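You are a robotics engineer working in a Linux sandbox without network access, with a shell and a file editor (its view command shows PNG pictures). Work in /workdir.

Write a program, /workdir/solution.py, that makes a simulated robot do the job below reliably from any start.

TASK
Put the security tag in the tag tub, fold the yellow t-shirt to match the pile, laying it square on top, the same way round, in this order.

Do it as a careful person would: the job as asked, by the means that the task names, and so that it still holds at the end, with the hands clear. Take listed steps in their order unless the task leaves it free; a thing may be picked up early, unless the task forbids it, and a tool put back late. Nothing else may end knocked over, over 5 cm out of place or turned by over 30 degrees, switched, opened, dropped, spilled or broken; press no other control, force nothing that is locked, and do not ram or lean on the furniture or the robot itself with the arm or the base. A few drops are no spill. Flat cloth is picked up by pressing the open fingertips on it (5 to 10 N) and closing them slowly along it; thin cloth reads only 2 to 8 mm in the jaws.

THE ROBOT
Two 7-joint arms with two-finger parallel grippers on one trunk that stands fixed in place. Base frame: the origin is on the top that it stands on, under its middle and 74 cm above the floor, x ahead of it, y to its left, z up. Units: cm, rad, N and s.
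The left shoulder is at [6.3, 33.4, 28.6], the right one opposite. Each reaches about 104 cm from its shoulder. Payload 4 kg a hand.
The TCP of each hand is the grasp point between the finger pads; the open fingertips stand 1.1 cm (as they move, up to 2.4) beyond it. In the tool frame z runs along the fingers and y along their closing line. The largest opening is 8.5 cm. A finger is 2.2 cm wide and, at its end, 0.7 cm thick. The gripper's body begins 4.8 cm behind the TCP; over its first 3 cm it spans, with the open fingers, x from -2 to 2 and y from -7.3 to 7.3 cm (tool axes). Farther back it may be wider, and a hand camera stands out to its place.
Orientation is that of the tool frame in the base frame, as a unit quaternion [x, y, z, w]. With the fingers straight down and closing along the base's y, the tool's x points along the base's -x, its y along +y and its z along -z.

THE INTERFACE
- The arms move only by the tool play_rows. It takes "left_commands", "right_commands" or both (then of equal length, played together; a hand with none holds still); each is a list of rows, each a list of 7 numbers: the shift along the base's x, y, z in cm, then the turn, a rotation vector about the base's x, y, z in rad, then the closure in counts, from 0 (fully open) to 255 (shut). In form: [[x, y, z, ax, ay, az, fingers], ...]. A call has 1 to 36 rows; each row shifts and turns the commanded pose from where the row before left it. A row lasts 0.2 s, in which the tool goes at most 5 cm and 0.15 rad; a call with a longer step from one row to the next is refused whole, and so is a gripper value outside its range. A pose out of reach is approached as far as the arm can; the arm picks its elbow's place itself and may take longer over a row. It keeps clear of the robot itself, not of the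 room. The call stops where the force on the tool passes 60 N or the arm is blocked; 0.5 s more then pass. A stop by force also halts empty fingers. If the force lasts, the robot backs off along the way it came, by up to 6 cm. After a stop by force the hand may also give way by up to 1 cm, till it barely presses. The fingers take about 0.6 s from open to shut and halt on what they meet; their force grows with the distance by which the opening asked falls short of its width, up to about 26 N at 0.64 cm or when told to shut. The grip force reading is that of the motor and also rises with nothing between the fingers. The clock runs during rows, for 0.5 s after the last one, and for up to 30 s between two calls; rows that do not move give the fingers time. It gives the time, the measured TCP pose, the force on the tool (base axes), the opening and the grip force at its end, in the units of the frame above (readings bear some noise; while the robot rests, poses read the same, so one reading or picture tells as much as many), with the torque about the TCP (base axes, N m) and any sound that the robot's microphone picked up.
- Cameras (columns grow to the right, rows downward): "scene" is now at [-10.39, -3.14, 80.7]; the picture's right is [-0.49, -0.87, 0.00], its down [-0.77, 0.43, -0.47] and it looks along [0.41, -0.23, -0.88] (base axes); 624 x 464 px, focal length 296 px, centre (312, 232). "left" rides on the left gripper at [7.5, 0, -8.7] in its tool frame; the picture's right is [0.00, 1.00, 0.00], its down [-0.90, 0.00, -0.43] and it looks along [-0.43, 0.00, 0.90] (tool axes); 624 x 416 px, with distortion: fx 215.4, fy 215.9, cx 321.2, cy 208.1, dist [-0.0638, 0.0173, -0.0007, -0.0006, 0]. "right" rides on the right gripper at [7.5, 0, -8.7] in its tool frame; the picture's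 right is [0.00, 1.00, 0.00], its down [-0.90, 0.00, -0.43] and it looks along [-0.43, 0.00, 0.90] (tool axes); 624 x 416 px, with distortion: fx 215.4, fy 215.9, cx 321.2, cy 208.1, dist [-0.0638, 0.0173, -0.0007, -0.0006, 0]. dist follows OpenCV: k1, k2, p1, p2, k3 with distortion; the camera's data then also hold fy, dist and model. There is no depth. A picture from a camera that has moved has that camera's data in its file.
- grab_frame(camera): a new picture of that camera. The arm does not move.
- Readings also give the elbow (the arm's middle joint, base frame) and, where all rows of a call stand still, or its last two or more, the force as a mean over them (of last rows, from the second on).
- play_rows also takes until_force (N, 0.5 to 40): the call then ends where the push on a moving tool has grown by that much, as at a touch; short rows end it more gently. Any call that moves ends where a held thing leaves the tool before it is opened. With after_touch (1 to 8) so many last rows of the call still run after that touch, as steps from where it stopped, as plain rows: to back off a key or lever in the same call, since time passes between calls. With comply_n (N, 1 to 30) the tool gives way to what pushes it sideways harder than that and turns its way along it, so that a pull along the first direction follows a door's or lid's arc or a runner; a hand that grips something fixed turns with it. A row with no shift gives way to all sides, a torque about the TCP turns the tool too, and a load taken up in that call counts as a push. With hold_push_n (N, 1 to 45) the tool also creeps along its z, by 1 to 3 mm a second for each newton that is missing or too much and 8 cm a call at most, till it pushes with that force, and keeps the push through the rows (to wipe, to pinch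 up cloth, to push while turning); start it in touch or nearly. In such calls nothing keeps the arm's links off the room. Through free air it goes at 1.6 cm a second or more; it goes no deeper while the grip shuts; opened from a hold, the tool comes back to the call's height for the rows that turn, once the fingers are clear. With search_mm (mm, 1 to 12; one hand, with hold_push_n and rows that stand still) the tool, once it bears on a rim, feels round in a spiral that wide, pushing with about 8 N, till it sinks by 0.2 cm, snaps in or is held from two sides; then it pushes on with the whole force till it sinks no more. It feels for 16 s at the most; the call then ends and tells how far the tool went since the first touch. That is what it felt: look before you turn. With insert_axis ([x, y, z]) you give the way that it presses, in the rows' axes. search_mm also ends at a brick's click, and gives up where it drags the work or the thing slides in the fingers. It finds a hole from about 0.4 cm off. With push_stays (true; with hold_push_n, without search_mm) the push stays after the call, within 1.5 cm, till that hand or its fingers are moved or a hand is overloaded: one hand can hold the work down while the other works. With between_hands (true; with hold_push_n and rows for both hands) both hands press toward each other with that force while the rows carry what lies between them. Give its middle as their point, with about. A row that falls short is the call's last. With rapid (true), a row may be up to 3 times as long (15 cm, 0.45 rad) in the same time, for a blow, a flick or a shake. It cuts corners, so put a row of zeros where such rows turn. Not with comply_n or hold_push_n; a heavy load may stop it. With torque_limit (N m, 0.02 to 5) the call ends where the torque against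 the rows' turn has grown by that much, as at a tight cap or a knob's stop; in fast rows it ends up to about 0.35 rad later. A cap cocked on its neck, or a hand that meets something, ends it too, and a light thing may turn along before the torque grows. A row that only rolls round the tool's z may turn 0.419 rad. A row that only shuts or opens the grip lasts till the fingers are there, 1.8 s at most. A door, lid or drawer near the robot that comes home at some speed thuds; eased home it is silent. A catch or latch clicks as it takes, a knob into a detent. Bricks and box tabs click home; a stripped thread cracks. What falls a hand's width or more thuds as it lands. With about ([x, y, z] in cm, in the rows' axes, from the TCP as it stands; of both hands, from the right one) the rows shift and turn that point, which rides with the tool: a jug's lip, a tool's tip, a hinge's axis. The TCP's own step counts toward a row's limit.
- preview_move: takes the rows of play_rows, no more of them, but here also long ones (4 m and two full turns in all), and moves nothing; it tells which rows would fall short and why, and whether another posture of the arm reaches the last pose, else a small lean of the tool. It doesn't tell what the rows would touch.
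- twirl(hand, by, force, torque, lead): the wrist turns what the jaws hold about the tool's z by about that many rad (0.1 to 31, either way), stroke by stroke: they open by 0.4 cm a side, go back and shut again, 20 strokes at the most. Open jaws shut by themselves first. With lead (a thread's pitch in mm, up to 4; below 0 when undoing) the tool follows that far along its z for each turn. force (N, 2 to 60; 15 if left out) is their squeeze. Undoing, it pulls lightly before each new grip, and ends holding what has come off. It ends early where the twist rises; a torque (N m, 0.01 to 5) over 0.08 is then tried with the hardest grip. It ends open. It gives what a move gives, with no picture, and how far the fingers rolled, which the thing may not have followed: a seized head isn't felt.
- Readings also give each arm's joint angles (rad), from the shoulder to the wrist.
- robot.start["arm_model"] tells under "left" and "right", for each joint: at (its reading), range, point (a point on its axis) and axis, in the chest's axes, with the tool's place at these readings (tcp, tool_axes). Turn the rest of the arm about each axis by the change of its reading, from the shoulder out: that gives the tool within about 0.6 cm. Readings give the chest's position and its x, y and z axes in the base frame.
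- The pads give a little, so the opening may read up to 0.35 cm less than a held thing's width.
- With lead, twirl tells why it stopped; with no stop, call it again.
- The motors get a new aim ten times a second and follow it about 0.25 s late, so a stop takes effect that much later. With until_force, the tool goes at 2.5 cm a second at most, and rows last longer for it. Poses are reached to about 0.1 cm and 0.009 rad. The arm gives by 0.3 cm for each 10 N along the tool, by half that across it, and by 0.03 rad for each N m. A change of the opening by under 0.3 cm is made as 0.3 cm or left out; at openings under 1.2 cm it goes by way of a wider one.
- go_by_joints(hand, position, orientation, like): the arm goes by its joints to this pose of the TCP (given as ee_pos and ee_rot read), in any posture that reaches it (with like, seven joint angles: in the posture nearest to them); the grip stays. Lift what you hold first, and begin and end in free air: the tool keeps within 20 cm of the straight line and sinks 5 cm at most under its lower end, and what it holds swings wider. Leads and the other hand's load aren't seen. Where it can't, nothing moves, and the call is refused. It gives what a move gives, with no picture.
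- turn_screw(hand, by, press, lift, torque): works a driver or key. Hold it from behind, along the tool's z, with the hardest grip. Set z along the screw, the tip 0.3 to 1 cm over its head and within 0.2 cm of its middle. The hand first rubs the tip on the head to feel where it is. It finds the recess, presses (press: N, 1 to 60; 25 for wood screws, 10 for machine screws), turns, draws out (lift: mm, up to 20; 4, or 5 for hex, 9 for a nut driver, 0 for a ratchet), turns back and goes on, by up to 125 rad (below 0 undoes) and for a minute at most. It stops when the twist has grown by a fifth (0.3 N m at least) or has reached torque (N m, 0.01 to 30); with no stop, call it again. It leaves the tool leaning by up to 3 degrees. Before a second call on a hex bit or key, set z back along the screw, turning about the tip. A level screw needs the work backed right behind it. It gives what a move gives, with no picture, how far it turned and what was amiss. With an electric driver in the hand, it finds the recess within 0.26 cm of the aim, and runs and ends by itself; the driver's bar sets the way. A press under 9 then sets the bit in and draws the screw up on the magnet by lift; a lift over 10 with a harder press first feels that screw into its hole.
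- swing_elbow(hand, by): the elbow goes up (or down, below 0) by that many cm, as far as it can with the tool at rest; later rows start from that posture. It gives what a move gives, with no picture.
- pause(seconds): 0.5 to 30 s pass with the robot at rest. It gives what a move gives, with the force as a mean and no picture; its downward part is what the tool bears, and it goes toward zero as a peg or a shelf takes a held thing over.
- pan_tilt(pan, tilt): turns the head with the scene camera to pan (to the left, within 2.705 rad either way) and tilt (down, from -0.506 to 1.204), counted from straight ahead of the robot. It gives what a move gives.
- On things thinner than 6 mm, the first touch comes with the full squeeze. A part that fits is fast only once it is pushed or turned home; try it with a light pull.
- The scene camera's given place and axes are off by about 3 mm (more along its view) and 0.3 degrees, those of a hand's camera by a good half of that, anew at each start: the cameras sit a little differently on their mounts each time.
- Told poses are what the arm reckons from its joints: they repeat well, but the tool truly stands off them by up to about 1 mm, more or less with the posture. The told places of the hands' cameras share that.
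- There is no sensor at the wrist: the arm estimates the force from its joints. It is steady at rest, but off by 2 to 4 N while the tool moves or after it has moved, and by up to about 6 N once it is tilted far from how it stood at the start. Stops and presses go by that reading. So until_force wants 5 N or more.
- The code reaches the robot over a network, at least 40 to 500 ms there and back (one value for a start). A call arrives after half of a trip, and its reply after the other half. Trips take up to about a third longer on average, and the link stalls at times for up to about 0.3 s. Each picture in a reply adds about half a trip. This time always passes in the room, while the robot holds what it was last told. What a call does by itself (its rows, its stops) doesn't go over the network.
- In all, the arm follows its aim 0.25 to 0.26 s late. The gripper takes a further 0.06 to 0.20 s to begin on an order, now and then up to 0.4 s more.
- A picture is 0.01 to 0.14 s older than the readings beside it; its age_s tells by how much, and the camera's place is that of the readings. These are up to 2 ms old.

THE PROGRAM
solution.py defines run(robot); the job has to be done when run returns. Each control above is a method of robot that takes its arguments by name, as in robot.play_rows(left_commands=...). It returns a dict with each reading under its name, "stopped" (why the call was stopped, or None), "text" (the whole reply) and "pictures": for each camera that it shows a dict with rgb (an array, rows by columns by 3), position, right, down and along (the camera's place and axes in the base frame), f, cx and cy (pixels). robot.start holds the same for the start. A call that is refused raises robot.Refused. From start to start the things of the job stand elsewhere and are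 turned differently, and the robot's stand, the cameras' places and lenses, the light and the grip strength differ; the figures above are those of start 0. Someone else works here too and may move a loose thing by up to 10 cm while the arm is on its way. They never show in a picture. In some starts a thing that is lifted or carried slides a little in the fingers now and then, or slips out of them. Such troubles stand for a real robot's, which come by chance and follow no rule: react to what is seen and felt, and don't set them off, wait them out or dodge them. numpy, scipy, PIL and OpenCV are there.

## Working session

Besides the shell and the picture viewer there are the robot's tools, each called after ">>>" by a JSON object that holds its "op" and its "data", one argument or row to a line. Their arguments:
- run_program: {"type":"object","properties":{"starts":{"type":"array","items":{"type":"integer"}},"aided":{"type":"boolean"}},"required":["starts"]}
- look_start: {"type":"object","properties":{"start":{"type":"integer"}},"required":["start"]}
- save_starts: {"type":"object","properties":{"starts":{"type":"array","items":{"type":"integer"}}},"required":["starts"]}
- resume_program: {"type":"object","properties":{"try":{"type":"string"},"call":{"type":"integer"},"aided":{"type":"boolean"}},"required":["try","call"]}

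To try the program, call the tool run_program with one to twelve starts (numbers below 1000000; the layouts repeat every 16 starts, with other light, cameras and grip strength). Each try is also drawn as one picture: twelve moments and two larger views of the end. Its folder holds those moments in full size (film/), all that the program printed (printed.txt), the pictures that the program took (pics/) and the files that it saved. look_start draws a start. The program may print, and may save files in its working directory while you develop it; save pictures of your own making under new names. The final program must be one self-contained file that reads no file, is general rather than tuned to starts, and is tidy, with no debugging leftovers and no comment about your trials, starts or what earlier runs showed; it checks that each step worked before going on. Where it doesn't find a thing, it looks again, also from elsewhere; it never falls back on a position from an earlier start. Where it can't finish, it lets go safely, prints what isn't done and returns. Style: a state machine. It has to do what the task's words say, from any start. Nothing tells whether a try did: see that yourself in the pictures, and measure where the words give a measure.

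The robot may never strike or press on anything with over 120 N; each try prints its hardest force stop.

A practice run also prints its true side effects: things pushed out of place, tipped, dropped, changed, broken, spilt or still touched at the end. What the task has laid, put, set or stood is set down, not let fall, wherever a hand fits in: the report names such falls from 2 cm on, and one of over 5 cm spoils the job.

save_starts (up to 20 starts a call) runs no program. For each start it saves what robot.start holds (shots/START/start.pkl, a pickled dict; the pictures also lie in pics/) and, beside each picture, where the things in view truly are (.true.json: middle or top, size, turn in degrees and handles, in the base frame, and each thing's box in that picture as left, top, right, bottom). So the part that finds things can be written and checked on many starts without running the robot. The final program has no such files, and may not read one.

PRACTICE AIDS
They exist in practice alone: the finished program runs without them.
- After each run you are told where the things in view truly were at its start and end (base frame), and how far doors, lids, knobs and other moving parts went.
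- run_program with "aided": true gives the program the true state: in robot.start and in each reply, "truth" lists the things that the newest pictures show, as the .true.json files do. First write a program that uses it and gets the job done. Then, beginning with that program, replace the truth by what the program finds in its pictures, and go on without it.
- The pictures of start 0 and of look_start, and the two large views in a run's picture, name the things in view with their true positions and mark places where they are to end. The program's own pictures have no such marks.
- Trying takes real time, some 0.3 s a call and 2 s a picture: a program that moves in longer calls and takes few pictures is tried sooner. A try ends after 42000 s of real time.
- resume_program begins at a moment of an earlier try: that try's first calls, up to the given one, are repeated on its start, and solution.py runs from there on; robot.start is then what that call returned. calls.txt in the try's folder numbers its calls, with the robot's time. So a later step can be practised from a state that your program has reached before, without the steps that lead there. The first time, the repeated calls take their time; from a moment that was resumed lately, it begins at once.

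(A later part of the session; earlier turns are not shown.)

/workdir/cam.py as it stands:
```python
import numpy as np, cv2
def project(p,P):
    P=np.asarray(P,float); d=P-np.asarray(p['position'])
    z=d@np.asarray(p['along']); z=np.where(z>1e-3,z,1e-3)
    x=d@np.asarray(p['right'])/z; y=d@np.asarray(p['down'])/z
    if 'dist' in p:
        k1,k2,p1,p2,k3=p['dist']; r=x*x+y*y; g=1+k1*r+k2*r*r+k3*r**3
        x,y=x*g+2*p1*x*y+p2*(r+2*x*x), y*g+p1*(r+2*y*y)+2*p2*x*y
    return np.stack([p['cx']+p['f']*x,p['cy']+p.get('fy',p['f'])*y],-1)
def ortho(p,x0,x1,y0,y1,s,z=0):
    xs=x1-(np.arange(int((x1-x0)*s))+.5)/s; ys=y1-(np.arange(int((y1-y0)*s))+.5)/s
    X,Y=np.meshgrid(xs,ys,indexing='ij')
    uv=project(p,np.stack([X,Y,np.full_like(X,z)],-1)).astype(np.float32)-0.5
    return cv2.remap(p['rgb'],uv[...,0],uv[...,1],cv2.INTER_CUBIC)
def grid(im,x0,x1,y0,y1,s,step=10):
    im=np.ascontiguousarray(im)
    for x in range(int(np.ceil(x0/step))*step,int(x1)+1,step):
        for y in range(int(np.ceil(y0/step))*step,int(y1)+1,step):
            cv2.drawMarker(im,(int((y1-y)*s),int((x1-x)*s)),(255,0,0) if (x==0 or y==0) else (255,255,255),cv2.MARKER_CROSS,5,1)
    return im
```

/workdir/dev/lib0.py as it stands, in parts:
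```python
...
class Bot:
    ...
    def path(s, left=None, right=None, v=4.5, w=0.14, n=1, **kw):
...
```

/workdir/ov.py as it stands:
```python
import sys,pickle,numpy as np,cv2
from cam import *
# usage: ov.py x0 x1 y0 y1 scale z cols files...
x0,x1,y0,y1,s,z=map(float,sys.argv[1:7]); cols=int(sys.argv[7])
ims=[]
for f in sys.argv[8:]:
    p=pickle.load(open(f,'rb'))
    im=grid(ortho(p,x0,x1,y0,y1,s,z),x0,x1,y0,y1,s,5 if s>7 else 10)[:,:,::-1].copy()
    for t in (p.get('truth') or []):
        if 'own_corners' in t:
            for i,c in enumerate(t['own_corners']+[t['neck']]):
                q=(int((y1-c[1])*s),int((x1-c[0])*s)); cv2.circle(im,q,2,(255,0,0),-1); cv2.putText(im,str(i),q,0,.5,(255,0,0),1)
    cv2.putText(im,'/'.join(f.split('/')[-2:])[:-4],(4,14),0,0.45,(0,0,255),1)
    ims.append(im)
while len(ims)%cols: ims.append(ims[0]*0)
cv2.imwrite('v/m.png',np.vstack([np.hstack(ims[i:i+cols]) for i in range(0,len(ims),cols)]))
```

>>> {"op": "run_program", "data": {
  "starts": [14,30,46,62,78,94,110,126,142,158,174,190],
  "aided": true
}}

```text
start 14: the program crashed; ended at 56 s after 16 calls; force stops 0; side effects: kid tee is still touched; picture: runs/008_start14/film.png
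truly, at the start (base frame, cm): security tag middle [12.3, 15.7, 1.1], turned 179.0 degrees; tag tub top [24.9, 24.1, 0.4], turned -90.0 degrees; yellow t-shirt middle [19.3, -6.1, 2.8], its own corners (two of the hem, then the upper outer ends) [[24.4, -12.0, 0.2], [15.6, -8.1, 0.1], [25.8, -0.3, 0.1], [24.1, -4.5, 3.6]], the middle of its top edge [23.1, -3.7, 2.9], 22% lying open; tag tub middle [24.9, 24.1, 2.5], turned -90.0 degrees
truly, at the end (base frame, cm): security tag middle [12.3, 15.7, 1.1], turned 179.0 degrees; tag tub top [24.9, 24.1, 0.4], turned -90.0 degrees; yellow t-shirt middle [36.3, 4.1, 3.7], its own corners (two of the hem, then the upper outer ends) [[25.2, 4.0, 0.2], [37.6, 1.3, 0.2], [53.1, -4.2, 0.1], [25.4, 11.5, 11.4]], the middle of its top edge [30.6, 0.9, 2.0], 31% lying open; tag tub middle [24.9, 24.1, 2.5], turned -90.0 degrees
Traceback (most recent call last):
  File "solution.py", line 155, in run
    pinch(b, {'right': (c[0][:2]+1.3*unit(d), d+180, (0,0))})
    ~~~~~^^^^^^^^^^^^^^^^^^^^^^^^^^^^^^^^^^^^^^^^^^^^^^^^^^^^
  File "solution.py", line 133, in pinch
    b.path(**{h: W(g=255) for h in spots}, n=5, hold_push_n=push)
    ~~~~~~^^^^^^^^^^^^^^^^^^^^^^^^^^^^^^^^^^^^^^^^^^^^^^^^^^^^^^^
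  File "solution.py", line 73, in path
    rep = s.play({h: r[i:i+36] for h, r in rows.items()}, **kw)
  File "solution.py", line 78, in play
    rep = s.note(s.r.play_rows(**{h+'_commands': r for h, r in rows.items()}, **kw)); s.n += 1
                 ~~~~~~~~~~~~~^^^^^^^^^^^^^^^^^^^^^^^^^^^^^^^^^^^^^^^^^^^^^^^^^^^^^
Refused: the controller broke the call off; the robot may have moved

start 30: the program ran to its end; ended at 61 s after 26 calls; force stops 0; side effects: none; picture: runs/008_start30/film.png
truly, at the start (base frame, cm): security tag middle [12.3, 15.7, 1.1], turned 179.0 degrees; tag tub top [24.9, 24.1, 0.4], turned -90.0 degrees; yellow t-shirt middle [19.3, -6.1, 2.8], its own corners (two of the hem, then the upper outer ends) [[24.4, -12.0, 0.2], [15.6, -8.1, 0.1], [25.8, -0.3, 0.1], [24.1, -4.5, 3.6]], the middle of its top edge [23.1, -3.7, 2.9], 22% lying open; tag tub middle [24.9, 24.1, 2.5], turned -90.0 degrees
truly, at the end (base frame, cm): security tag middle [12.3, 15.7, 1.1], turned 179.0 degrees; tag tub top [24.9, 24.1, 0.4], turned -90.0 degrees; yellow t-shirt middle [45.7, -4.4, 1.1], its own corners (two of the hem, then the upper outer ends) [[52.9, -24.6, 0.4], [34.8, -22.6, 0.2], [26.9, 1.2, 0.3], [57.7, 7.0, 4.3]], the middle of its top edge [48.0, 0.8, 1.0], 56% lying open; folded yellow t-shirt middle [28.7, -44.5, 5.2], turned -78.0 degrees; folded yellow t-shirt middle [29.3, -44.6, 3.1], turned -77.0 degrees; folded yellow t-shirt middle [29.8, -43.9, 1.0], turned -80.0 degrees; tag tub middle [24.9, 24.1, 2.5], turned -90.0 degrees

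start 46: the program ran to its end; ended at 65 s after 26 calls; force stops 0; side effects: none; picture: runs/008_start46/film.png
truly, at the start (base frame, cm): security tag middle [12.3, 15.7, 1.1], turned 179.0 degrees; tag tub top [24.9, 24.1, 0.4], turned -90.0 degrees; yellow t-shirt middle [19.3, -6.1, 2.8], its own corners (two of the hem, then the upper outer ends) [[24.4, -12.0, 0.2], [15.6, -8.1, 0.1], [25.8, -0.3, 0.1], [24.1, -4.5, 3.6]], the middle of its top edge [23.1, -3.6, 2.9], 22% lying open; tag tub middle [24.9, 24.1, 2.5], turned -90.0 degrees
truly, at the end (base frame, cm): security tag middle [12.3, 15.7, 1.1], turned 179.0 degrees; tag tub top [24.9, 24.1, 0.4], turned -90.0 degrees; yellow t-shirt middle [53.1, -13.9, 2.1], its own corners (two of the hem, then the upper outer ends) [[53.7, -25.4, 1.5], [44.2, -23.3, 2.7], [45.1, -15.9, 0.1], [57.6, 1.4, 0.3]], the middle of its top edge [56.8, -15.9, 6.0], 27% lying open; folded yellow t-shirt middle [28.7, -44.5, 5.2], turned -78.0 degrees; folded yellow t-shirt middle [29.4, -44.6, 3.1], turned -77.0 degrees; folded yellow t-shirt middle [29.8, -43.8, 1.0], turned -80.0 degrees; tag tub middle [24.9, 24.1, 2.5], turned -90.0 degrees

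start 62: the program ran to its end; ended at 69 s after 26 calls; force stops 0; side effects: none; picture: runs/008_start62/film.png
truly, at the start (base frame, cm): security tag middle [12.3, 15.7, 1.1], turned 179.0 degrees; tag tub top [24.9, 24.1, 0.4], turned -90.0 degrees; yellow t-shirt middle [19.3, -6.1, 2.8], its own corners (two of the hem, then the upper outer ends) [[24.4, -12.0, 0.2], [15.6, -8.1, 0.1], [25.8, -0.3, 0.1], [24.1, -4.5, 3.6]], the middle of its top edge [23.1, -3.6, 2.9], 22% lying open; tag tub middle [24.9, 24.1, 2.5], turned -90.0 degrees
truly, at the end (base frame, cm): security tag middle [12.3, 15.7, 1.1], turned 179.0 degrees; tag tub top [24.9, 24.1, 0.4], turned -90.0 degrees; yellow t-shirt middle [46.8, 0.3, 1.1], its own corners (two of the hem, then the upper outer ends) [[56.0, -16.7, 0.2], [41.2, -19.8, 0.2], [24.5, 9.1, 0.7], [59.3, 12.3, 0.5]], the middle of its top edge [48.2, 10.9, 0.2], 61% lying open; folded yellow t-shirt middle [28.7, -44.5, 5.2], turned -78.0 degrees; folded yellow t-shirt middle [29.4, -44.6, 3.1], turned -77.0 degrees; folded yellow t-shirt middle [29.8, -43.8, 1.0], turned -80.0 degrees; tag tub middle [24.9, 24.1, 2.5], turned -90.0 degrees

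start 78: the program ran to its end; ended at 78 s after 29 calls; force stops 0; side effects: none; picture: runs/008_start78/film.png
truly, at the start (base frame, cm): security tag middle [12.3, 15.7, 1.1], turned 179.0 degrees; tag tub top [24.9, 24.1, 0.4], turned -90.0 degrees; yellow t-shirt middle [19.3, -6.1, 2.8], its own corners (two of the hem, then the upper outer ends) [[24.4, -12.0, 0.2], [15.6, -8.1, 0.1], [25.8, -0.3, 0.1], [24.1, -4.5, 3.6]], the middle of its top edge [23.1, -3.6, 2.9], 22% lying open; tag tub middle [24.9, 24.1, 2.5], turned -90.0 degrees
truly, at the end (base frame, cm): security tag middle [12.3, 15.7, 1.1], turned 179.0 degrees; tag tub top [24.9, 24.1, 0.4], turned -90.0 degrees; yellow t-shirt middle [45.4, -11.7, 1.4], its own corners (two of the hem, then the upper outer ends) [[45.0, -23.4, 1.9], [43.9, -12.8, 2.9], [32.8, -14.4, 0.8], [33.3, -0.5, 0.3]], the middle of its top edge [47.3, 4.5, 0.2], 37% lying open; folded yellow t-shirt middle [28.7, -44.5, 5.2], turned -78.0 degrees; folded yellow t-shirt middle [29.8, -43.8, 1.0], turned -80.0 degrees; folded yellow t-shirt middle [29.4, -44.6, 3.1], turned -77.0 degrees; tag tub middle [24.9, 24.1, 2.5], turned -90.0 degrees

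start 94: the program ran to its end; ended at 77 s after 30 calls; force stops 1, the hardest at 60 N; side effects: none; picture: runs/008_start94/film.png
truly, at the start (base frame, cm): security tag middle [12.3, 15.7, 1.1], turned 179.0 degrees; tag tub top [24.9, 24.1, 0.4], turned -90.0 degrees; yellow t-shirt middle [19.3, -6.1, 2.8], its own corners (two of the hem, then the upper outer ends) [[24.4, -12.0, 0.2], [15.6, -8.1, 0.1], [25.8, -0.3, 0.1], [24.1, -4.5, 3.6]], the middle of its top edge [23.1, -3.6, 2.9], 22% lying open; tag tub middle [24.9, 24.1, 2.5], turned -90.0 degrees; folded yellow t-shirt middle [28.7, -44.5, 5.2], turned -78.0 degrees
truly, at the end (base frame, cm): security tag middle [12.3, 15.7, 1.1], turned 179.0 degrees; tag tub top [24.9, 24.1, 0.4], turned -90.0 degrees; yellow t-shirt middle [46.0, -25.1, 1.9], its own corners (two of the hem, then the upper outer ends) [[53.4, -30.4, 1.4], [52.3, -30.0, 0.1], [39.5, -17.0, 1.5], [43.0, -35.0, 1.9]], the middle of its top edge [44.5, -19.0, 1.5], 24% lying open; tag tub middle [24.9, 24.1, 2.5], turned -90.0 degrees; folded yellow t-shirt middle [28.7, -44.5, 5.2], turned -78.0 degrees

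start 110: the program ran to its end; ended at 96 s after 30 calls; force stops 1, the hardest at 64 N; side effects: none; picture: runs/008_start110/film.png
truly, at the start (base frame, cm): security tag middle [12.3, 15.7, 1.1], turned 179.0 degrees; tag tub top [24.9, 24.1, 0.4], turned -90.0 degrees; yellow t-shirt middle [19.3, -6.1, 2.8], its own corners (two of the hem, then the upper outer ends) [[24.4, -12.0, 0.2], [15.6, -8.1, 0.1], [25.8, -0.3, 0.1], [24.1, -4.5, 3.6]], the middle of its top edge [23.1, -3.7, 2.9], 22% lying open; tag tub middle [24.9, 24.1, 2.5], turned -90.0 degrees
truly, at the end (base frame, cm): security tag middle [12.3, 15.7, 1.1], turned 179.0 degrees; tag tub top [24.9, 24.1, 0.4], turned -90.0 degrees; yellow t-shirt middle [45.8, -11.8, 1.6], its own corners (two of the hem, then the upper outer ends) [[39.5, -25.0, 0.6], [35.2, -24.5, 0.2], [39.8, -12.2, 0.1], [39.0, -0.9, 2.2]], the middle of its top edge [59.1, -10.3, 0.4], 31% lying open; folded yellow t-shirt middle [29.8, -43.9, 1.0], turned -80.0 degrees; folded yellow t-shirt middle [28.7, -44.5, 5.2], turned -78.0 degrees; folded yellow t-shirt middle [29.3, -44.6, 3.1], turned -77.0 degrees

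start 126: the program ran to its end; ended at 76 s after 29 calls; force stops 0; side effects: none; picture: runs/008_start126/film.png
truly, at the start (base frame, cm): security tag middle [12.3, 15.7, 1.1], turned 179.0 degrees; tag tub top [24.9, 24.1, 0.4], turned -90.0 degrees; yellow t-shirt middle [19.3, -6.1, 2.8], its own corners (two of the hem, then the upper outer ends) [[24.4, -12.0, 0.2], [15.6, -8.1, 0.1], [25.8, -0.3, 0.1], [24.1, -4.5, 3.6]], the middle of its top edge [23.1, -3.7, 2.9], 22% lying open; tag tub middle [24.9, 24.1, 2.5], turned -90.0 degrees
truly, at the end (base frame, cm): security tag middle [12.3, 15.7, 1.1], turned 179.0 degrees; tag tub top [24.9, 24.1, 0.4], turned -90.0 degrees; yellow t-shirt middle [50.5, 4.9, 2.2], its own corners (two of the hem, then the upper outer ends) [[58.3, 8.8, 1.6], [48.6, -2.9, 2.2], [47.4, 10.0, 2.9], [50.6, 5.1, 4.4]], the middle of its top edge [46.0, 2.1, 0.1], 19% lying open; tag tub middle [24.9, 24.1, 2.5], turned -90.0 degrees; folded yellow t-shirt middle [28.7, -44.5, 5.2], turned -78.0 degrees

start 142: the program ran to its end; ended at 95 s after 29 calls; force stops 0; side effects: none; picture: runs/008_start142/film.png
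truly, at the start (base frame, cm): security tag middle [12.3, 15.7, 1.1], turned 179.0 degrees; tag tub top [24.9, 24.1, 0.4], turned -90.0 degrees; yellow t-shirt middle [19.3, -6.1, 2.8], its own corners (two of the hem, then the upper outer ends) [[24.4, -12.0, 0.2], [15.6, -8.1, 0.1], [25.8, -0.3, 0.1], [24.1, -4.5, 3.6]], the middle of its top edge [23.1, -3.6, 2.9], 22% lying open; tag tub middle [24.9, 24.1, 2.5], turned -90.0 degrees
truly, at the end (base frame, cm): security tag middle [12.3, 15.7, 1.1], turned 179.0 degrees; tag tub top [24.9, 24.1, 0.4], turned -90.0 degrees; yellow t-shirt middle [31.8, -22.5, 1.7], its own corners (two of the hem, then the upper outer ends) [[44.3, -25.1, 1.1], [29.8, -27.0, 3.9], [20.9, -26.8, 0.1], [24.4, -13.7, 3.8]], the middle of its top edge [22.9, -16.0, 0.5], 30% lying open; tag tub middle [24.9, 24.1, 2.5], turned -90.0 degrees; folded yellow t-shirt middle [28.7, -44.5, 5.2], turned -78.0 degrees

start 158: the program ran to its end; ended at 75 s after 30 calls; force stops 1, the hardest at 66 N; side effects: kid tee is still touched; picture: runs/008_start158/film.png
truly, at the start (base frame, cm): security tag middle [12.3, 15.7, 1.1], turned 179.0 degrees; tag tub top [24.9, 24.1, 0.4], turned -90.0 degrees; yellow t-shirt middle [19.3, -6.1, 2.8], its own corners (two of the hem, then the upper outer ends) [[24.4, -12.0, 0.2], [15.6, -8.1, 0.1], [25.8, -0.3, 0.1], [24.1, -4.5, 3.6]], the middle of its top edge [23.1, -3.6, 2.9], 22% lying open; tag tub middle [24.9, 24.1, 2.5], turned -90.0 degrees
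truly, at the end (base frame, cm): security tag middle [12.3, 15.7, 1.1], turned 179.0 degrees; tag tub top [24.9, 24.1, 0.4], turned -90.0 degrees; yellow t-shirt middle [22.8, -10.9, 2.0], its own corners (two of the hem, then the upper outer ends) [[18.5, -15.9, 2.0], [19.7, -15.4, 0.2], [28.6, -6.0, 0.1], [14.2, -10.2, 0.9]], the middle of its top edge [26.7, 4.4, 0.2], 24% lying open; tag tub middle [24.9, 24.1, 2.5], turned -90.0 degrees; folded yellow t-shirt middle [28.7, -44.5, 5.2], turned -78.0 degrees; folded yellow t-shirt middle [29.8, -43.8, 1.0], turned -80.0 degrees; folded yellow t-shirt middle [29.4, -44.6, 3.1], turned -77.0 degrees

start 174: the program ran to its end; ended at 81 s after 30 calls; force stops 1, the hardest at 74 N; side effects: none; picture: runs/008_start174/film.png
truly, at the start (base frame, cm): security tag middle [12.3, 15.7, 1.1], turned 179.0 degrees; tag tub top [24.9, 24.1, 0.4], turned -90.0 degrees; yellow t-shirt middle [19.3, -6.1, 2.8], its own corners (two of the hem, then the upper outer ends) [[24.4, -12.0, 0.2], [15.6, -8.1, 0.1], [25.8, -0.3, 0.1], [24.1, -4.5, 3.6]], the middle of its top edge [23.1, -3.7, 2.9], 22% lying open; tag tub middle [24.9, 24.1, 2.5], turned -90.0 degrees
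truly, at the end (base frame, cm): security tag middle [12.3, 15.7, 1.1], turned 179.0 degrees; tag tub top [24.9, 24.1, 0.4], turned -90.0 degrees; yellow t-shirt middle [37.3, -20.6, 1.9], its own corners (two of the hem, then the upper outer ends) [[41.4, -25.6, 1.5], [31.5, -27.0, 0.2], [24.0, -26.8, 0.1], [30.0, -26.8, 0.3]], the middle of its top edge [27.0, -17.7, 2.2], 25% lying open; tag tub middle [24.9, 24.1, 2.5], turned -90.0 degrees; folded yellow t-shirt middle [28.7, -44.5, 5.2], turned -78.0 degrees

start 190: the program ran to its end; ended at 84 s after 30 calls; force stops 0; side effects: none; picture: runs/008_start190/film.png
truly, at the start (base frame, cm): security tag middle [12.3, 15.7, 1.1], turned 179.0 degrees; tag tub top [24.9, 24.1, 0.4], turned -90.0 degrees; yellow t-shirt middle [19.3, -6.1, 2.8], its own corners (two of the hem, then the upper outer ends) [[24.4, -12.0, 0.2], [15.6, -8.1, 0.1], [25.8, -0.3, 0.1], [24.1, -4.5, 3.6]], the middle of its top edge [23.1, -3.7, 2.9], 22% lying open; tag tub middle [24.9, 24.1, 2.5], turned -90.0 degrees
truly, at the end (base frame, cm): security tag middle [12.3, 15.7, 1.1], turned 179.0 degrees; tag tub top [24.9, 24.1, 0.4], turned -90.0 degrees; yellow t-shirt middle [27.1, 3.9, 2.7], its own corners (two of the hem, then the upper outer ends) [[38.0, 11.7, 0.5], [37.5, -4.1, 1.8], [26.3, -2.8, 1.1], [26.3, 10.2, 2.2]], the middle of its top edge [29.9, 3.1, 0.1], 21% lying open; tag tub middle [24.9, 24.1, 2.5], turned -90.0 degrees
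```

```bash
cd /workdir; cut -c1-210 runs/007_start78/log.txt; grep -H -E "azimuth|STOP" runs/007*/log.txt | cut -c1-200
```

```text
cut: runs/007_start78/log.txt: No such file or directory
grep: runs/007*/log.txt: No such file or directory
```

```bash
cd /workdir; grep -H -E "azimuth|STOP" runs/008*/log.txt | cut -c9-220; S="14 30 46 62 78 94 110 126 142 158 174 190"; python3 ov.py 10 65 -30 22 7 1 4 $(for s in $S; do echo runs/008_start$s/a0.pkl; done)
```

```text
_start110/log.txt:azimuth 105.88013877707527
_start110/log.txt:STOPPED  stopped in row 13 (right hand): the force on the tool passed its limit at 64 N (the readings are from after the stop) (hand on the other arm); the com
_start110/log.txt:STOPPED  stopped in row 5 (left hand): the arm was blocked (hand on something outside); the commanded pose is now the measured one
_start126/log.txt:azimuth 135.31654804727302
_start14/log.txt:azimuth 115.01689347810002
_start142/log.txt:azimuth 118.86272343828216
_start142/log.txt:STOPPED  stopped in row 17 (left hand): the held thing left the tool; the commanded pose is now the measured one
_start142/log.txt:STOPPED  stopped in row 5 (right hand): the arm was blocked (hand on the other arm); the commanded pose is now the measured one
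_start158/log.txt:azimuth 87.03906386583624
_start158/log.txt:STOPPED  stopped in row 5 (right hand): the arm was blocked; the commanded pose is now the measured one
_start158/log.txt:STOPPED  stopped in row 12 (right hand): the force on the tool passed its limit at 66 N (the readings are from after the stop); the commanded pose is now the m
_start174/log.txt:azimuth 120.96375653207352
_start174/log.txt:STOPPED  stopped in row 18 (left hand): the held thing left the tool; the commanded pose is now the measured one
_start174/log.txt:STOPPED  stopped in row 13 (right hand): the force on the tool passed its limit at 74 N (the readings are from after the stop) (hand on the other arm); the com
_start190/log.txt:azimuth 120.29169610031725
_start30/log.txt:azimuth 108.43494882292201
_start46/log.txt:azimuth 98.71143755195037
_start62/log.txt:azimuth 115.6936996593996
_start78/log.txt:azimuth 119.12405349477743
_start94/log.txt:azimuth 117.3323594921677
_start94/log.txt:STOPPED  stopped in row 13 (left hand): the held thing left the tool; the commanded pose is now the measured one
_start94/log.txt:STOPPED  stopped in row 25 (left hand): the force on the tool passed its limit at 60 N (the readings are from after the stop); the commanded pose is now the me
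```

View /workdir/v/m.png

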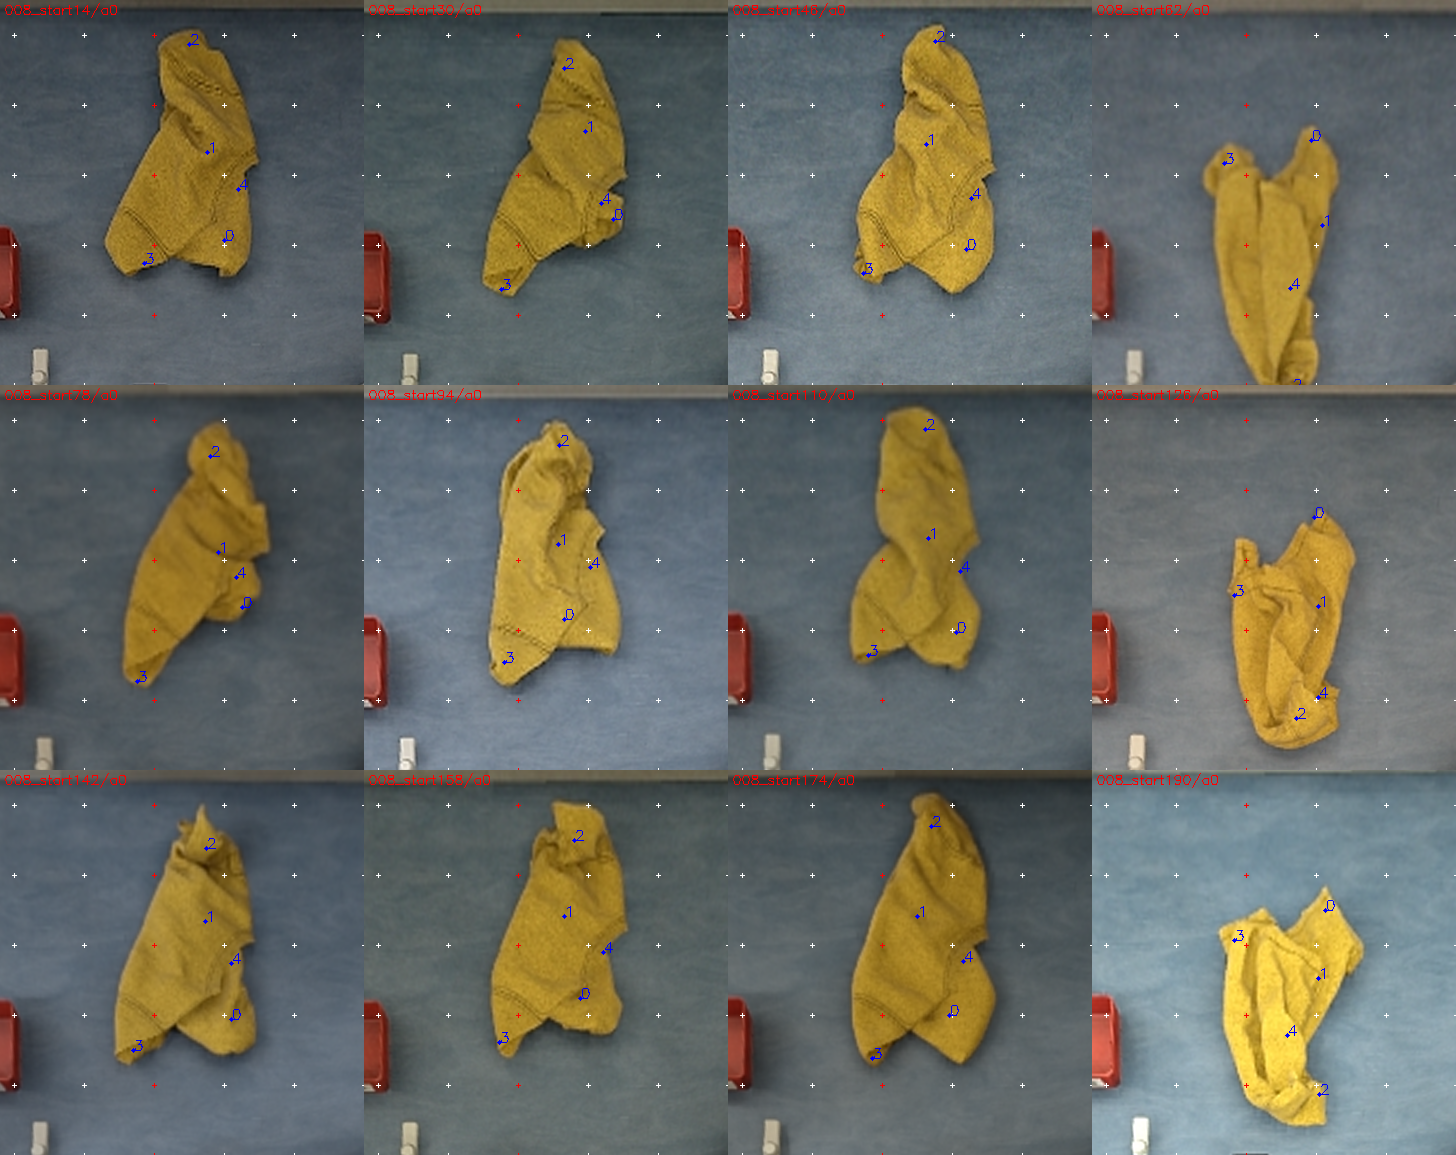

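```bash
cd /workdir; python3 - <<'E'
import cv2,numpy as np,os
rows=[]
for s in [30,46,62,78,110,126,158,190]:
    r=[]
    for n in ['a3','a5','a6','a7','a8']:
        f=f'runs/008_start{s}/{n}.png'
        im=cv2.imread(f) if os.path.exists(f) else np.zeros((464,624,3),np.uint8)
        im=cv2.resize(im[:340,100:540],(300,200),interpolation=cv2.INTER_AREA); cv2.putText(im,f'{s} {n}',(3,14),0,.5,(0,0,255),1)
        r.append(im)
    rows.append(np.hstack(r))
cv2.imwrite('v/m.png',np.vstack(rows))
E
cut -c1-190 runs/008_start78/log.txt | grep -v "^     hem" 
```

```text
variant 4
#1 t=5.9 rows=26 real=72 l [26.16, 1.28, 2.42] [60.0, -0.0, -0.0] F[0.3, 0.3, 2.2] w5.24 r [34.94, -37.94, 30.15] [180.0, -0.0, -0.0] F[-0.6, 1.3, -1.3] w8.52
#2 t=9.2 rows=5 real=261 l [26.11, 1.28, 2.7] [60.0, 0.0, -1.0] F[-0.8, 0.9, 5.1] w0.43
#3 t=13.6 rows=18 real=219 l [26.16, -5.83, 51.21] [12.0, 0.0, -0.0] F[0.7, 0.1, -0.6] w0.43
azimuth 119.12405349477743
#4 t=22.4 rows=36 real=265 l [42.33, 18.59, 26.13] [112.0, 0.0, -0.0] F[1.7, 0.6, 0.1] w4.51
#5 t=24.2 rows=5 real=5 l [37.83, 28.03, 29.97] [150.0, 0.0, -0.0] F[0.3, -0.4, -0.3] w4.51
#7 pic scene a0
#8 t=29.4 rows=9 real=8 l [26.67, -5.92, 20.07] [180.0, -0.0, -0.0] F[0.9, 0.9, -0.2] w4.51
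#9 pic left a1
#10 t=32.7 rows=7 real=64 l [23.85, 1.88, 2.37] [166.0, 0.0, 0.0] F[1.1, -0.3, 1.7] w4.84
#11 t=34.9 rows=5 real=106 l [23.99, 1.79, 2.61] [166.0, 0.0, -0.0] F[1.3, -0.5, 4.5] w0.43
#12 pic left a2
#13 t=37.5 rows=5 real=122 l [23.91, 11.86, 13.37] [166.0, -0.0, -15.0] F[1.0, -1.8, 0.3] w0.43
#14 pic scene a3
#15 t=40.8 rows=11 real=163 r [32.02, -9.64, 2.74] [240.0, -0.0, 0.0] F[-1.4, 1.5, 8.2] w4.92
#16 t=43.6 rows=5 real=164 r [31.99, -9.59, 3.27] [240.0, 0.0, 0.0] F[-1.9, 1.7, 5.7] w0.89
#17 pic right a4
#18 t=48.7 rows=20 real=284 l [20.82, 7.57, 50.05] [90.0, -0.0, -1.0] F[0.1, -15.3, -4.3] w0.43 r [20.88, -22.76, 43.17] [270.0, 0.0, 1.0] F[0.2, 16.8, 4.7] w0.79
#19 pic scene a5
#20 t=53.8 rows=20 real=275 l [59.04, 7.07, 4.72] [90.0, 3.0, -1.0] F[-22.8, -10.7, 10.4] w0.43 r [53.44, -22.69, 3.73] [270.0, 1.0, 1.0] F[-1.2, 10.1, 11.9] w0.79
#21 pic scene a6
#22 t=57.2 rows=11 real=190 l [38.98, 7.53, 3.27] [90.0, 1.0, -1.0] F[5.3, -14.1, 0.4] w0.43 r [46.89, -22.67, 3.63] [270.0, 1.0, 1.0] F[-1.3, 11.5, 13.7] w0.79
#23 t=60.9 rows=11 real=98 l [35.58, 28.91, 25.67] [90.0, -0.0, -0.0] F[-0.4, -0.5, 0.1] w2.64 r [35.78, -36.73, 25.14] [270.0, 0.0, 0.0] F[-0.6, 0.3, -0.7] w2.71
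#24 pic scene a7
#25 t=64.9 rows=14 real=32 l [32.47, -11.41, 2.29] [94.0, 0.0, -0.0] F[3.9, 33.8, 12.0] w4.84 r [43.7, -13.28, 2.51] [273.0, 1.0, 1.0] F[0.6, -34.0, 9.0] w5.08
#26 t=69.8 rows=5 real=210 l [32.88, -11.66, 2.67] [94.0, 0.0, -2.0] F[6.6, 32.5, 6.1] w0.32 r [43.34, -13.39, 3.02] [273.0, 0.0, 1.0] F[-4.6, -32.9, 5.2] w0.76
#27 t=74.7 rows=12 real=147 l [34.48, -11.46, 5.22] [94.0, -2.0, -1.0] F[1.8, 32.0, -15.6] w0.32 r [44.93, -13.18, 5.14] [272.0, -1.0, 3.0] F[-1.5, -31.0, 14.4] w0.72
#28 t=77.9 rows=17 real=60 l [36.83, -12.11, 10.24] [95.0, 1.0, -3.0] F[-0.9, 33.3, 4.4] w2.71 r [48.04, -13.6, 10.12] [273.0, 0.0, 2.0] F[1.8, -32.8, -5.6] w2.59
#29 pic right a8
```

View /workdir/v/m.png

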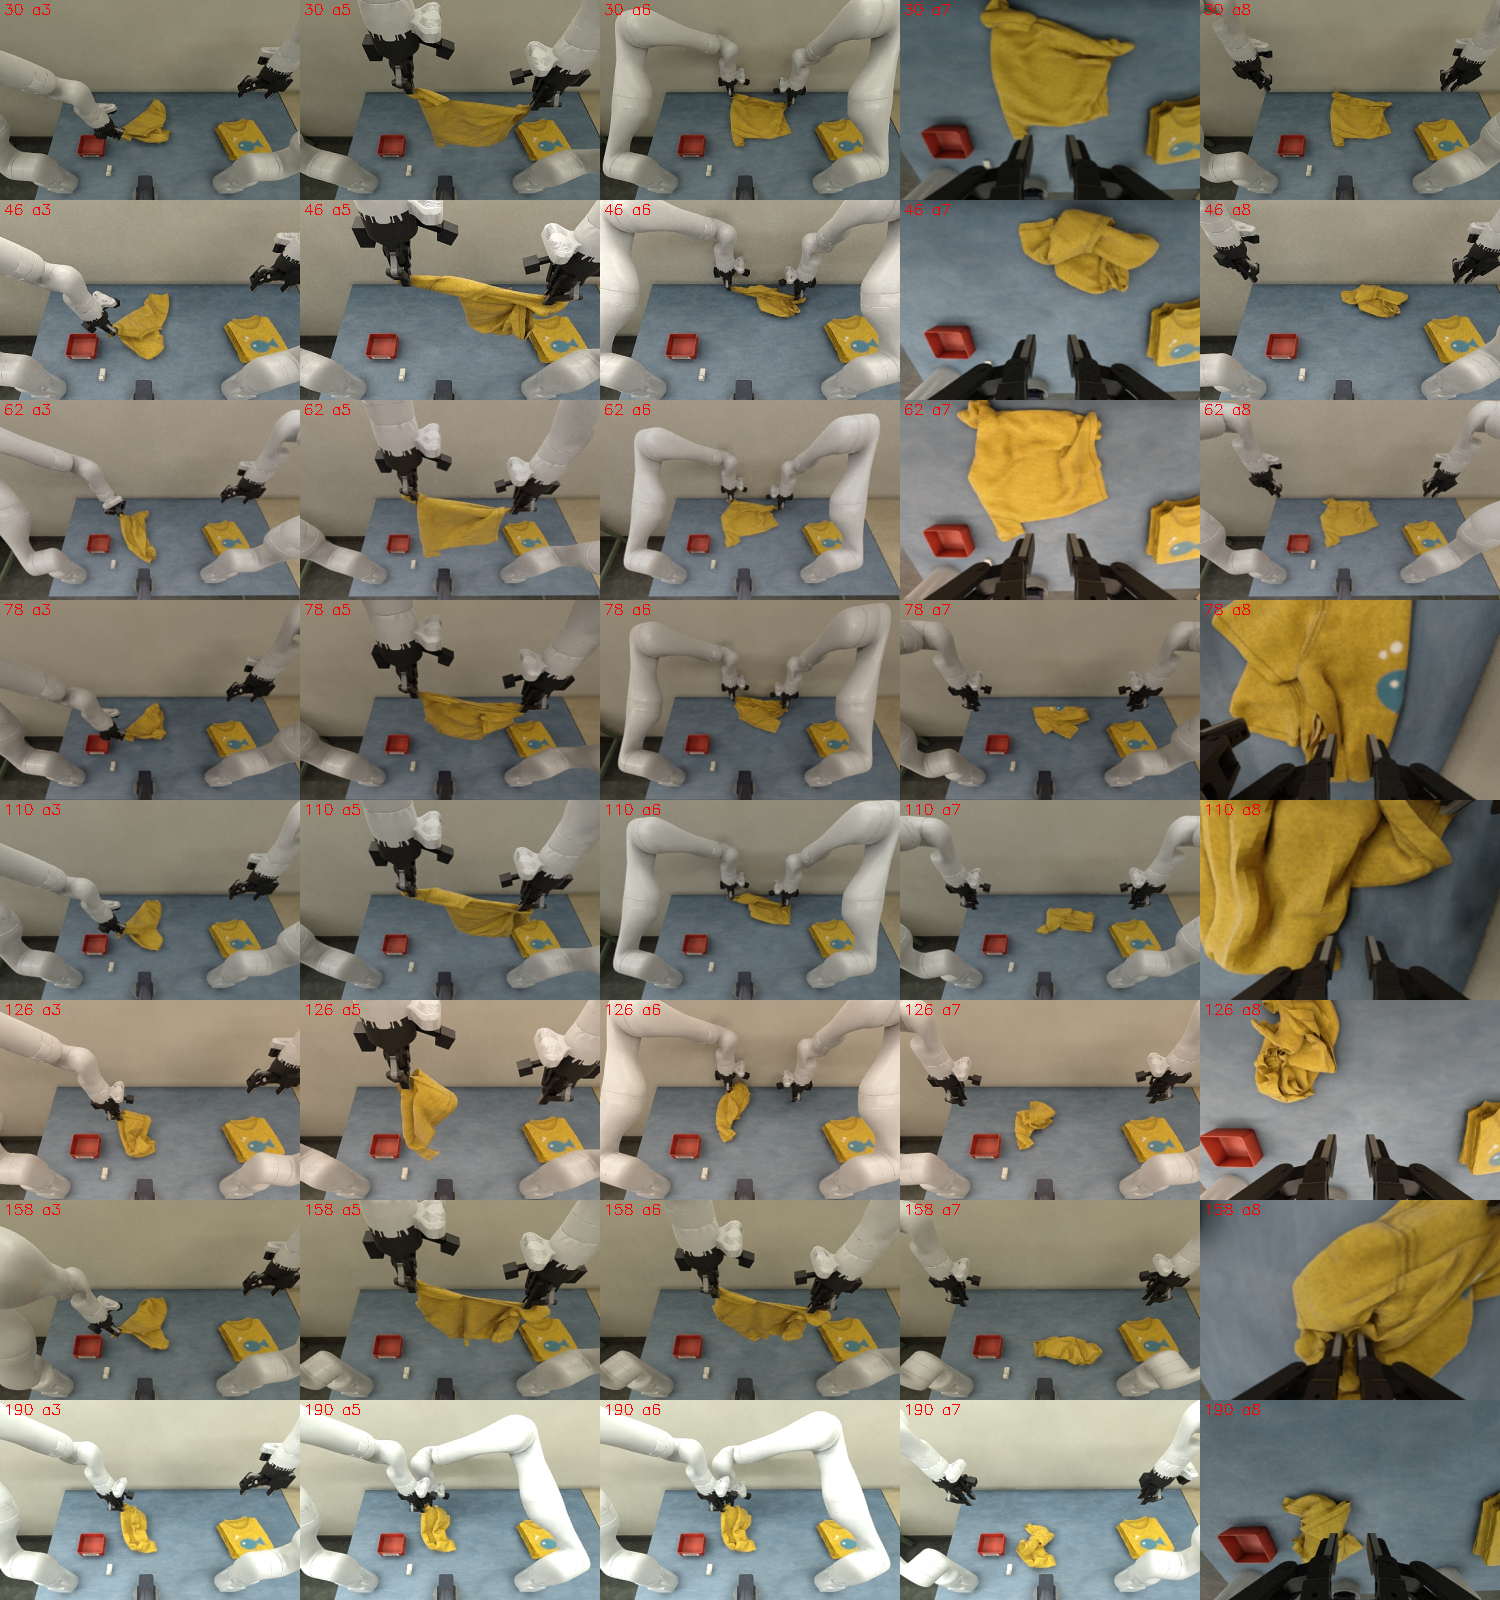

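```bash
cd /workdir; python3 ov.py 18 65 -30 20 15 0.6 2 runs/008_start30/a7.pkl runs/008_start62/a7.pkl; cut -c1-200 runs/008_start62/log.txt | tail -22
```

```text
#13 t=41.2 rows=5 real=123 l [40.53, 12.52, 13.42] [33.0, -0.0, -14.0] F[-2.4, 2.3, 1.1] w0.75
     hem [[51.9, -2.4, 0.2], [39.7, -0.1, 2.1]] slv [[15.6, -3.8, 1.1], [42.3, 13.4, 11.4]] neck [30.7, 2.2, 0.2] top 13.8 open 0.31
#14 pic scene a3
#15 t=46.3 rows=21 real=253 r [50.82, -1.68, 2.47] [322.0, -0.0, -0.0] F[2.5, -0.9, -0.7] w4.85
     hem [[51.9, -2.4, 0.3], [39.8, -0.1, 2.1]] slv [[15.6, -3.8, 1.1], [42.3, 13.4, 11.3]] neck [30.7, 2.2, 0.2] top 13.7 open 0.31
#16 t=49.5 rows=5 real=164 r [51.04, -1.56, 2.49] [322.0, -0.0, 0.0] F[1.5, -0.9, 5.9] w0.35
     hem [[52.0, -2.3, 0.2], [39.8, -0.2, 2.0]] slv [[15.6, -3.8, 1.1], [42.3, 13.4, 11.3]] neck [30.7, 2.2, 0.2] top 13.7 open 0.3
#17 pic right a4
#18 t=55.0 rows=23 real=265 l [20.8, 7.97, 50.08] [90.0, 0.0, -0.0] F[-1.6, -3.6, -1.8] w0.72 r [20.7, -22.0, 42.72] [270.0, -0.0, 0.0] F[1.3, 3.2, -1.0] w0.35
     hem [[20.7, -23.2, 40.3], [18.2, -21.4, 23.0]] slv [[14.8, 8.6, 10.9], [20.6, 10.5, 48.3]] neck [21.7, 3.0, 30.2] top 50.3 open 0.16
#19 pic scene a5
     hem [[20.7, -23.2, 40.3], [17.9, -21.5, 23.1]] slv [[14.0, 8.5, 11.0], [20.6, 10.5, 48.3]] neck [21.5, 3.0, 30.2] top 50.3 open 0.16
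#20 t=59.8 rows=20 real=223 l [59.14, 7.21, 4.76] [90.0, 3.0, -0.0] F[-26.4, -4.2, 14.5] w0.72 r [53.18, -22.02, 3.33] [270.0, -0.0, 0.0] F[1.1, 1.4, 0.3] w0.35
     hem [[53.1, -23.2, 1.0], [41.2, -19.7, 0.2]] slv [[24.5, 9.1, 0.7], [59.0, 9.8, 2.9]] neck [48.2, 10.6, 0.2] top 5.2 open 0.56
#21 pic scene a6
     hem [[53.1, -23.2, 1.0], [41.2, -19.7, 0.2]] slv [[24.5, 9.1, 0.7], [59.1, 9.8, 2.9]] neck [48.2, 10.6, 0.2] top 5.1 open 0.56
#22 t=61.8 rows=5 real=68 l [58.47, 9.46, 10.84] [89.0, -0.0, 0.0] F[-27.4, -4.1, -13.1] w2.55 r [54.15, -24.13, 11.21] [270.0, -0.0, -0.0] F[0.0, -1.1, 0.9] w2.88
     hem [[56.0, -16.7, 0.2], [41.2, -19.8, 0.2]] slv [[24.5, 9.1, 0.7], [59.3, 12.3, 0.5]] neck [48.2, 10.9, 0.2] top 4.3 open 0.61
#23 t=65.6 rows=12 real=25 l [41.73, 30.51, 29.08] [151.0, 0.0, 0.0] F[-0.7, -0.4, -0.1] w2.88 r [42.01, -6.02, 29.97] [180.0, 0.0, 0.0] F[1.4, -0.5, 0.7] w2.88
#24 pic right a7
#25 t=68.8 rows=8 real=7 r [40.08, -37.88, 29.99] [180.0, 0.0, -0.0] F[0.9, -1.4, -0.5] w2.88
#26 pic scene a8
```

View /workdir/v/m.png

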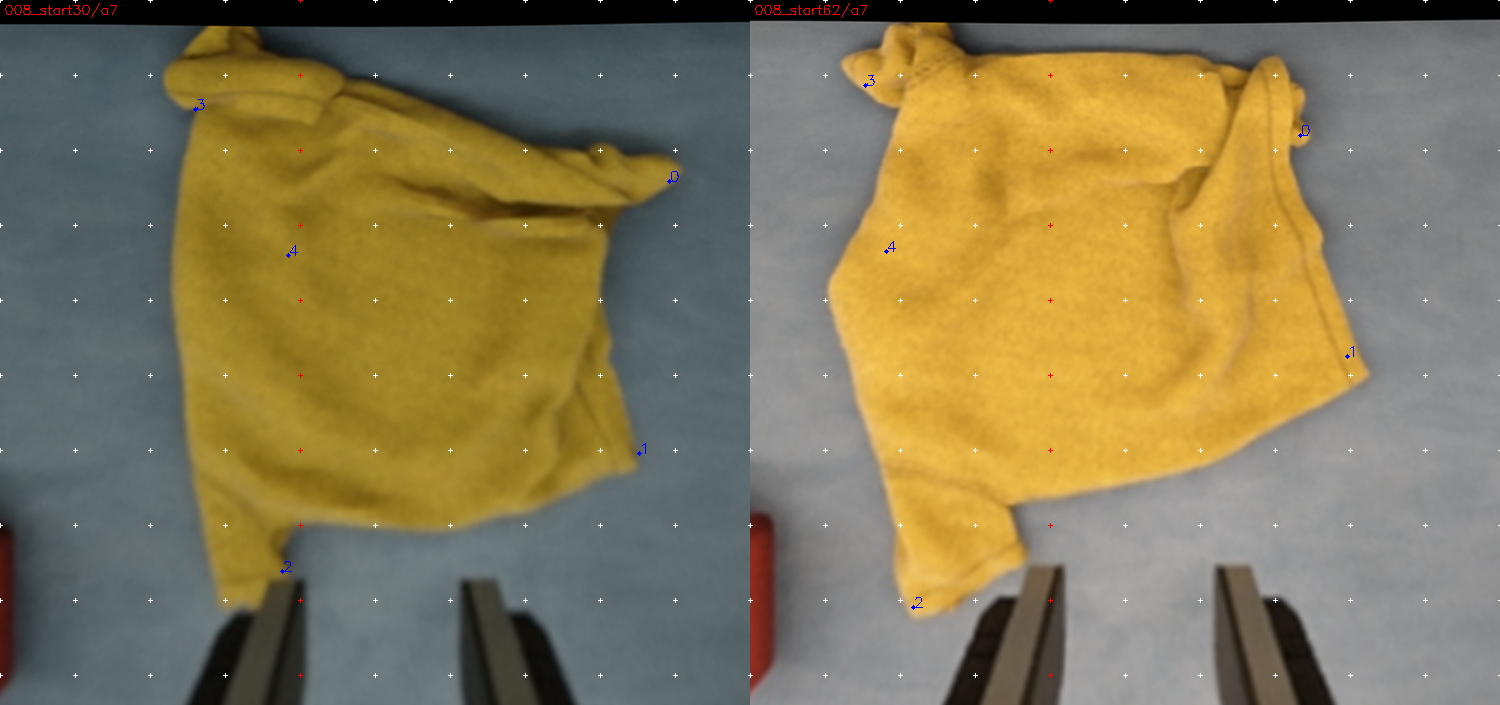

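>>> {"op": "save_starts", "data": {
  "starts": [29,45,61,77,93,109,125,141,157,173,189]
}}

```text
shots/29: start.pkl, pics/000_scene.true.json, pics/000_right.true.json, pics/000_left.true.json
shots/45: start.pkl, pics/000_scene.true.json, pics/000_right.true.json, pics/000_left.true.json
shots/61: start.pkl, pics/000_scene.true.json, pics/000_right.true.json, pics/000_left.true.json
shots/77: start.pkl, pics/000_scene.true.json, pics/000_right.true.json, pics/000_left.true.json
shots/93: start.pkl, pics/000_scene.true.json, pics/000_right.true.json, pics/000_left.true.json
shots/109: start.pkl, pics/000_scene.true.json, pics/000_right.true.json, pics/000_left.true.json
shots/125: start.pkl, pics/000_scene.true.json, pics/000_right.true.json, pics/000_left.true.json
shots/141: start.pkl, pics/000_scene.true.json, pics/000_right.true.json, pics/000_left.true.json
shots/157: start.pkl, pics/000_scene.true.json, pics/000_right.true.json, pics/000_left.true.json
shots/173: start.pkl, pics/000_scene.true.json, pics/000_right.true.json, pics/000_left.true.json
shots/189: start.pkl, pics/000_scene.true.json, pics/000_right.true.json, pics/000_left.true.json
```

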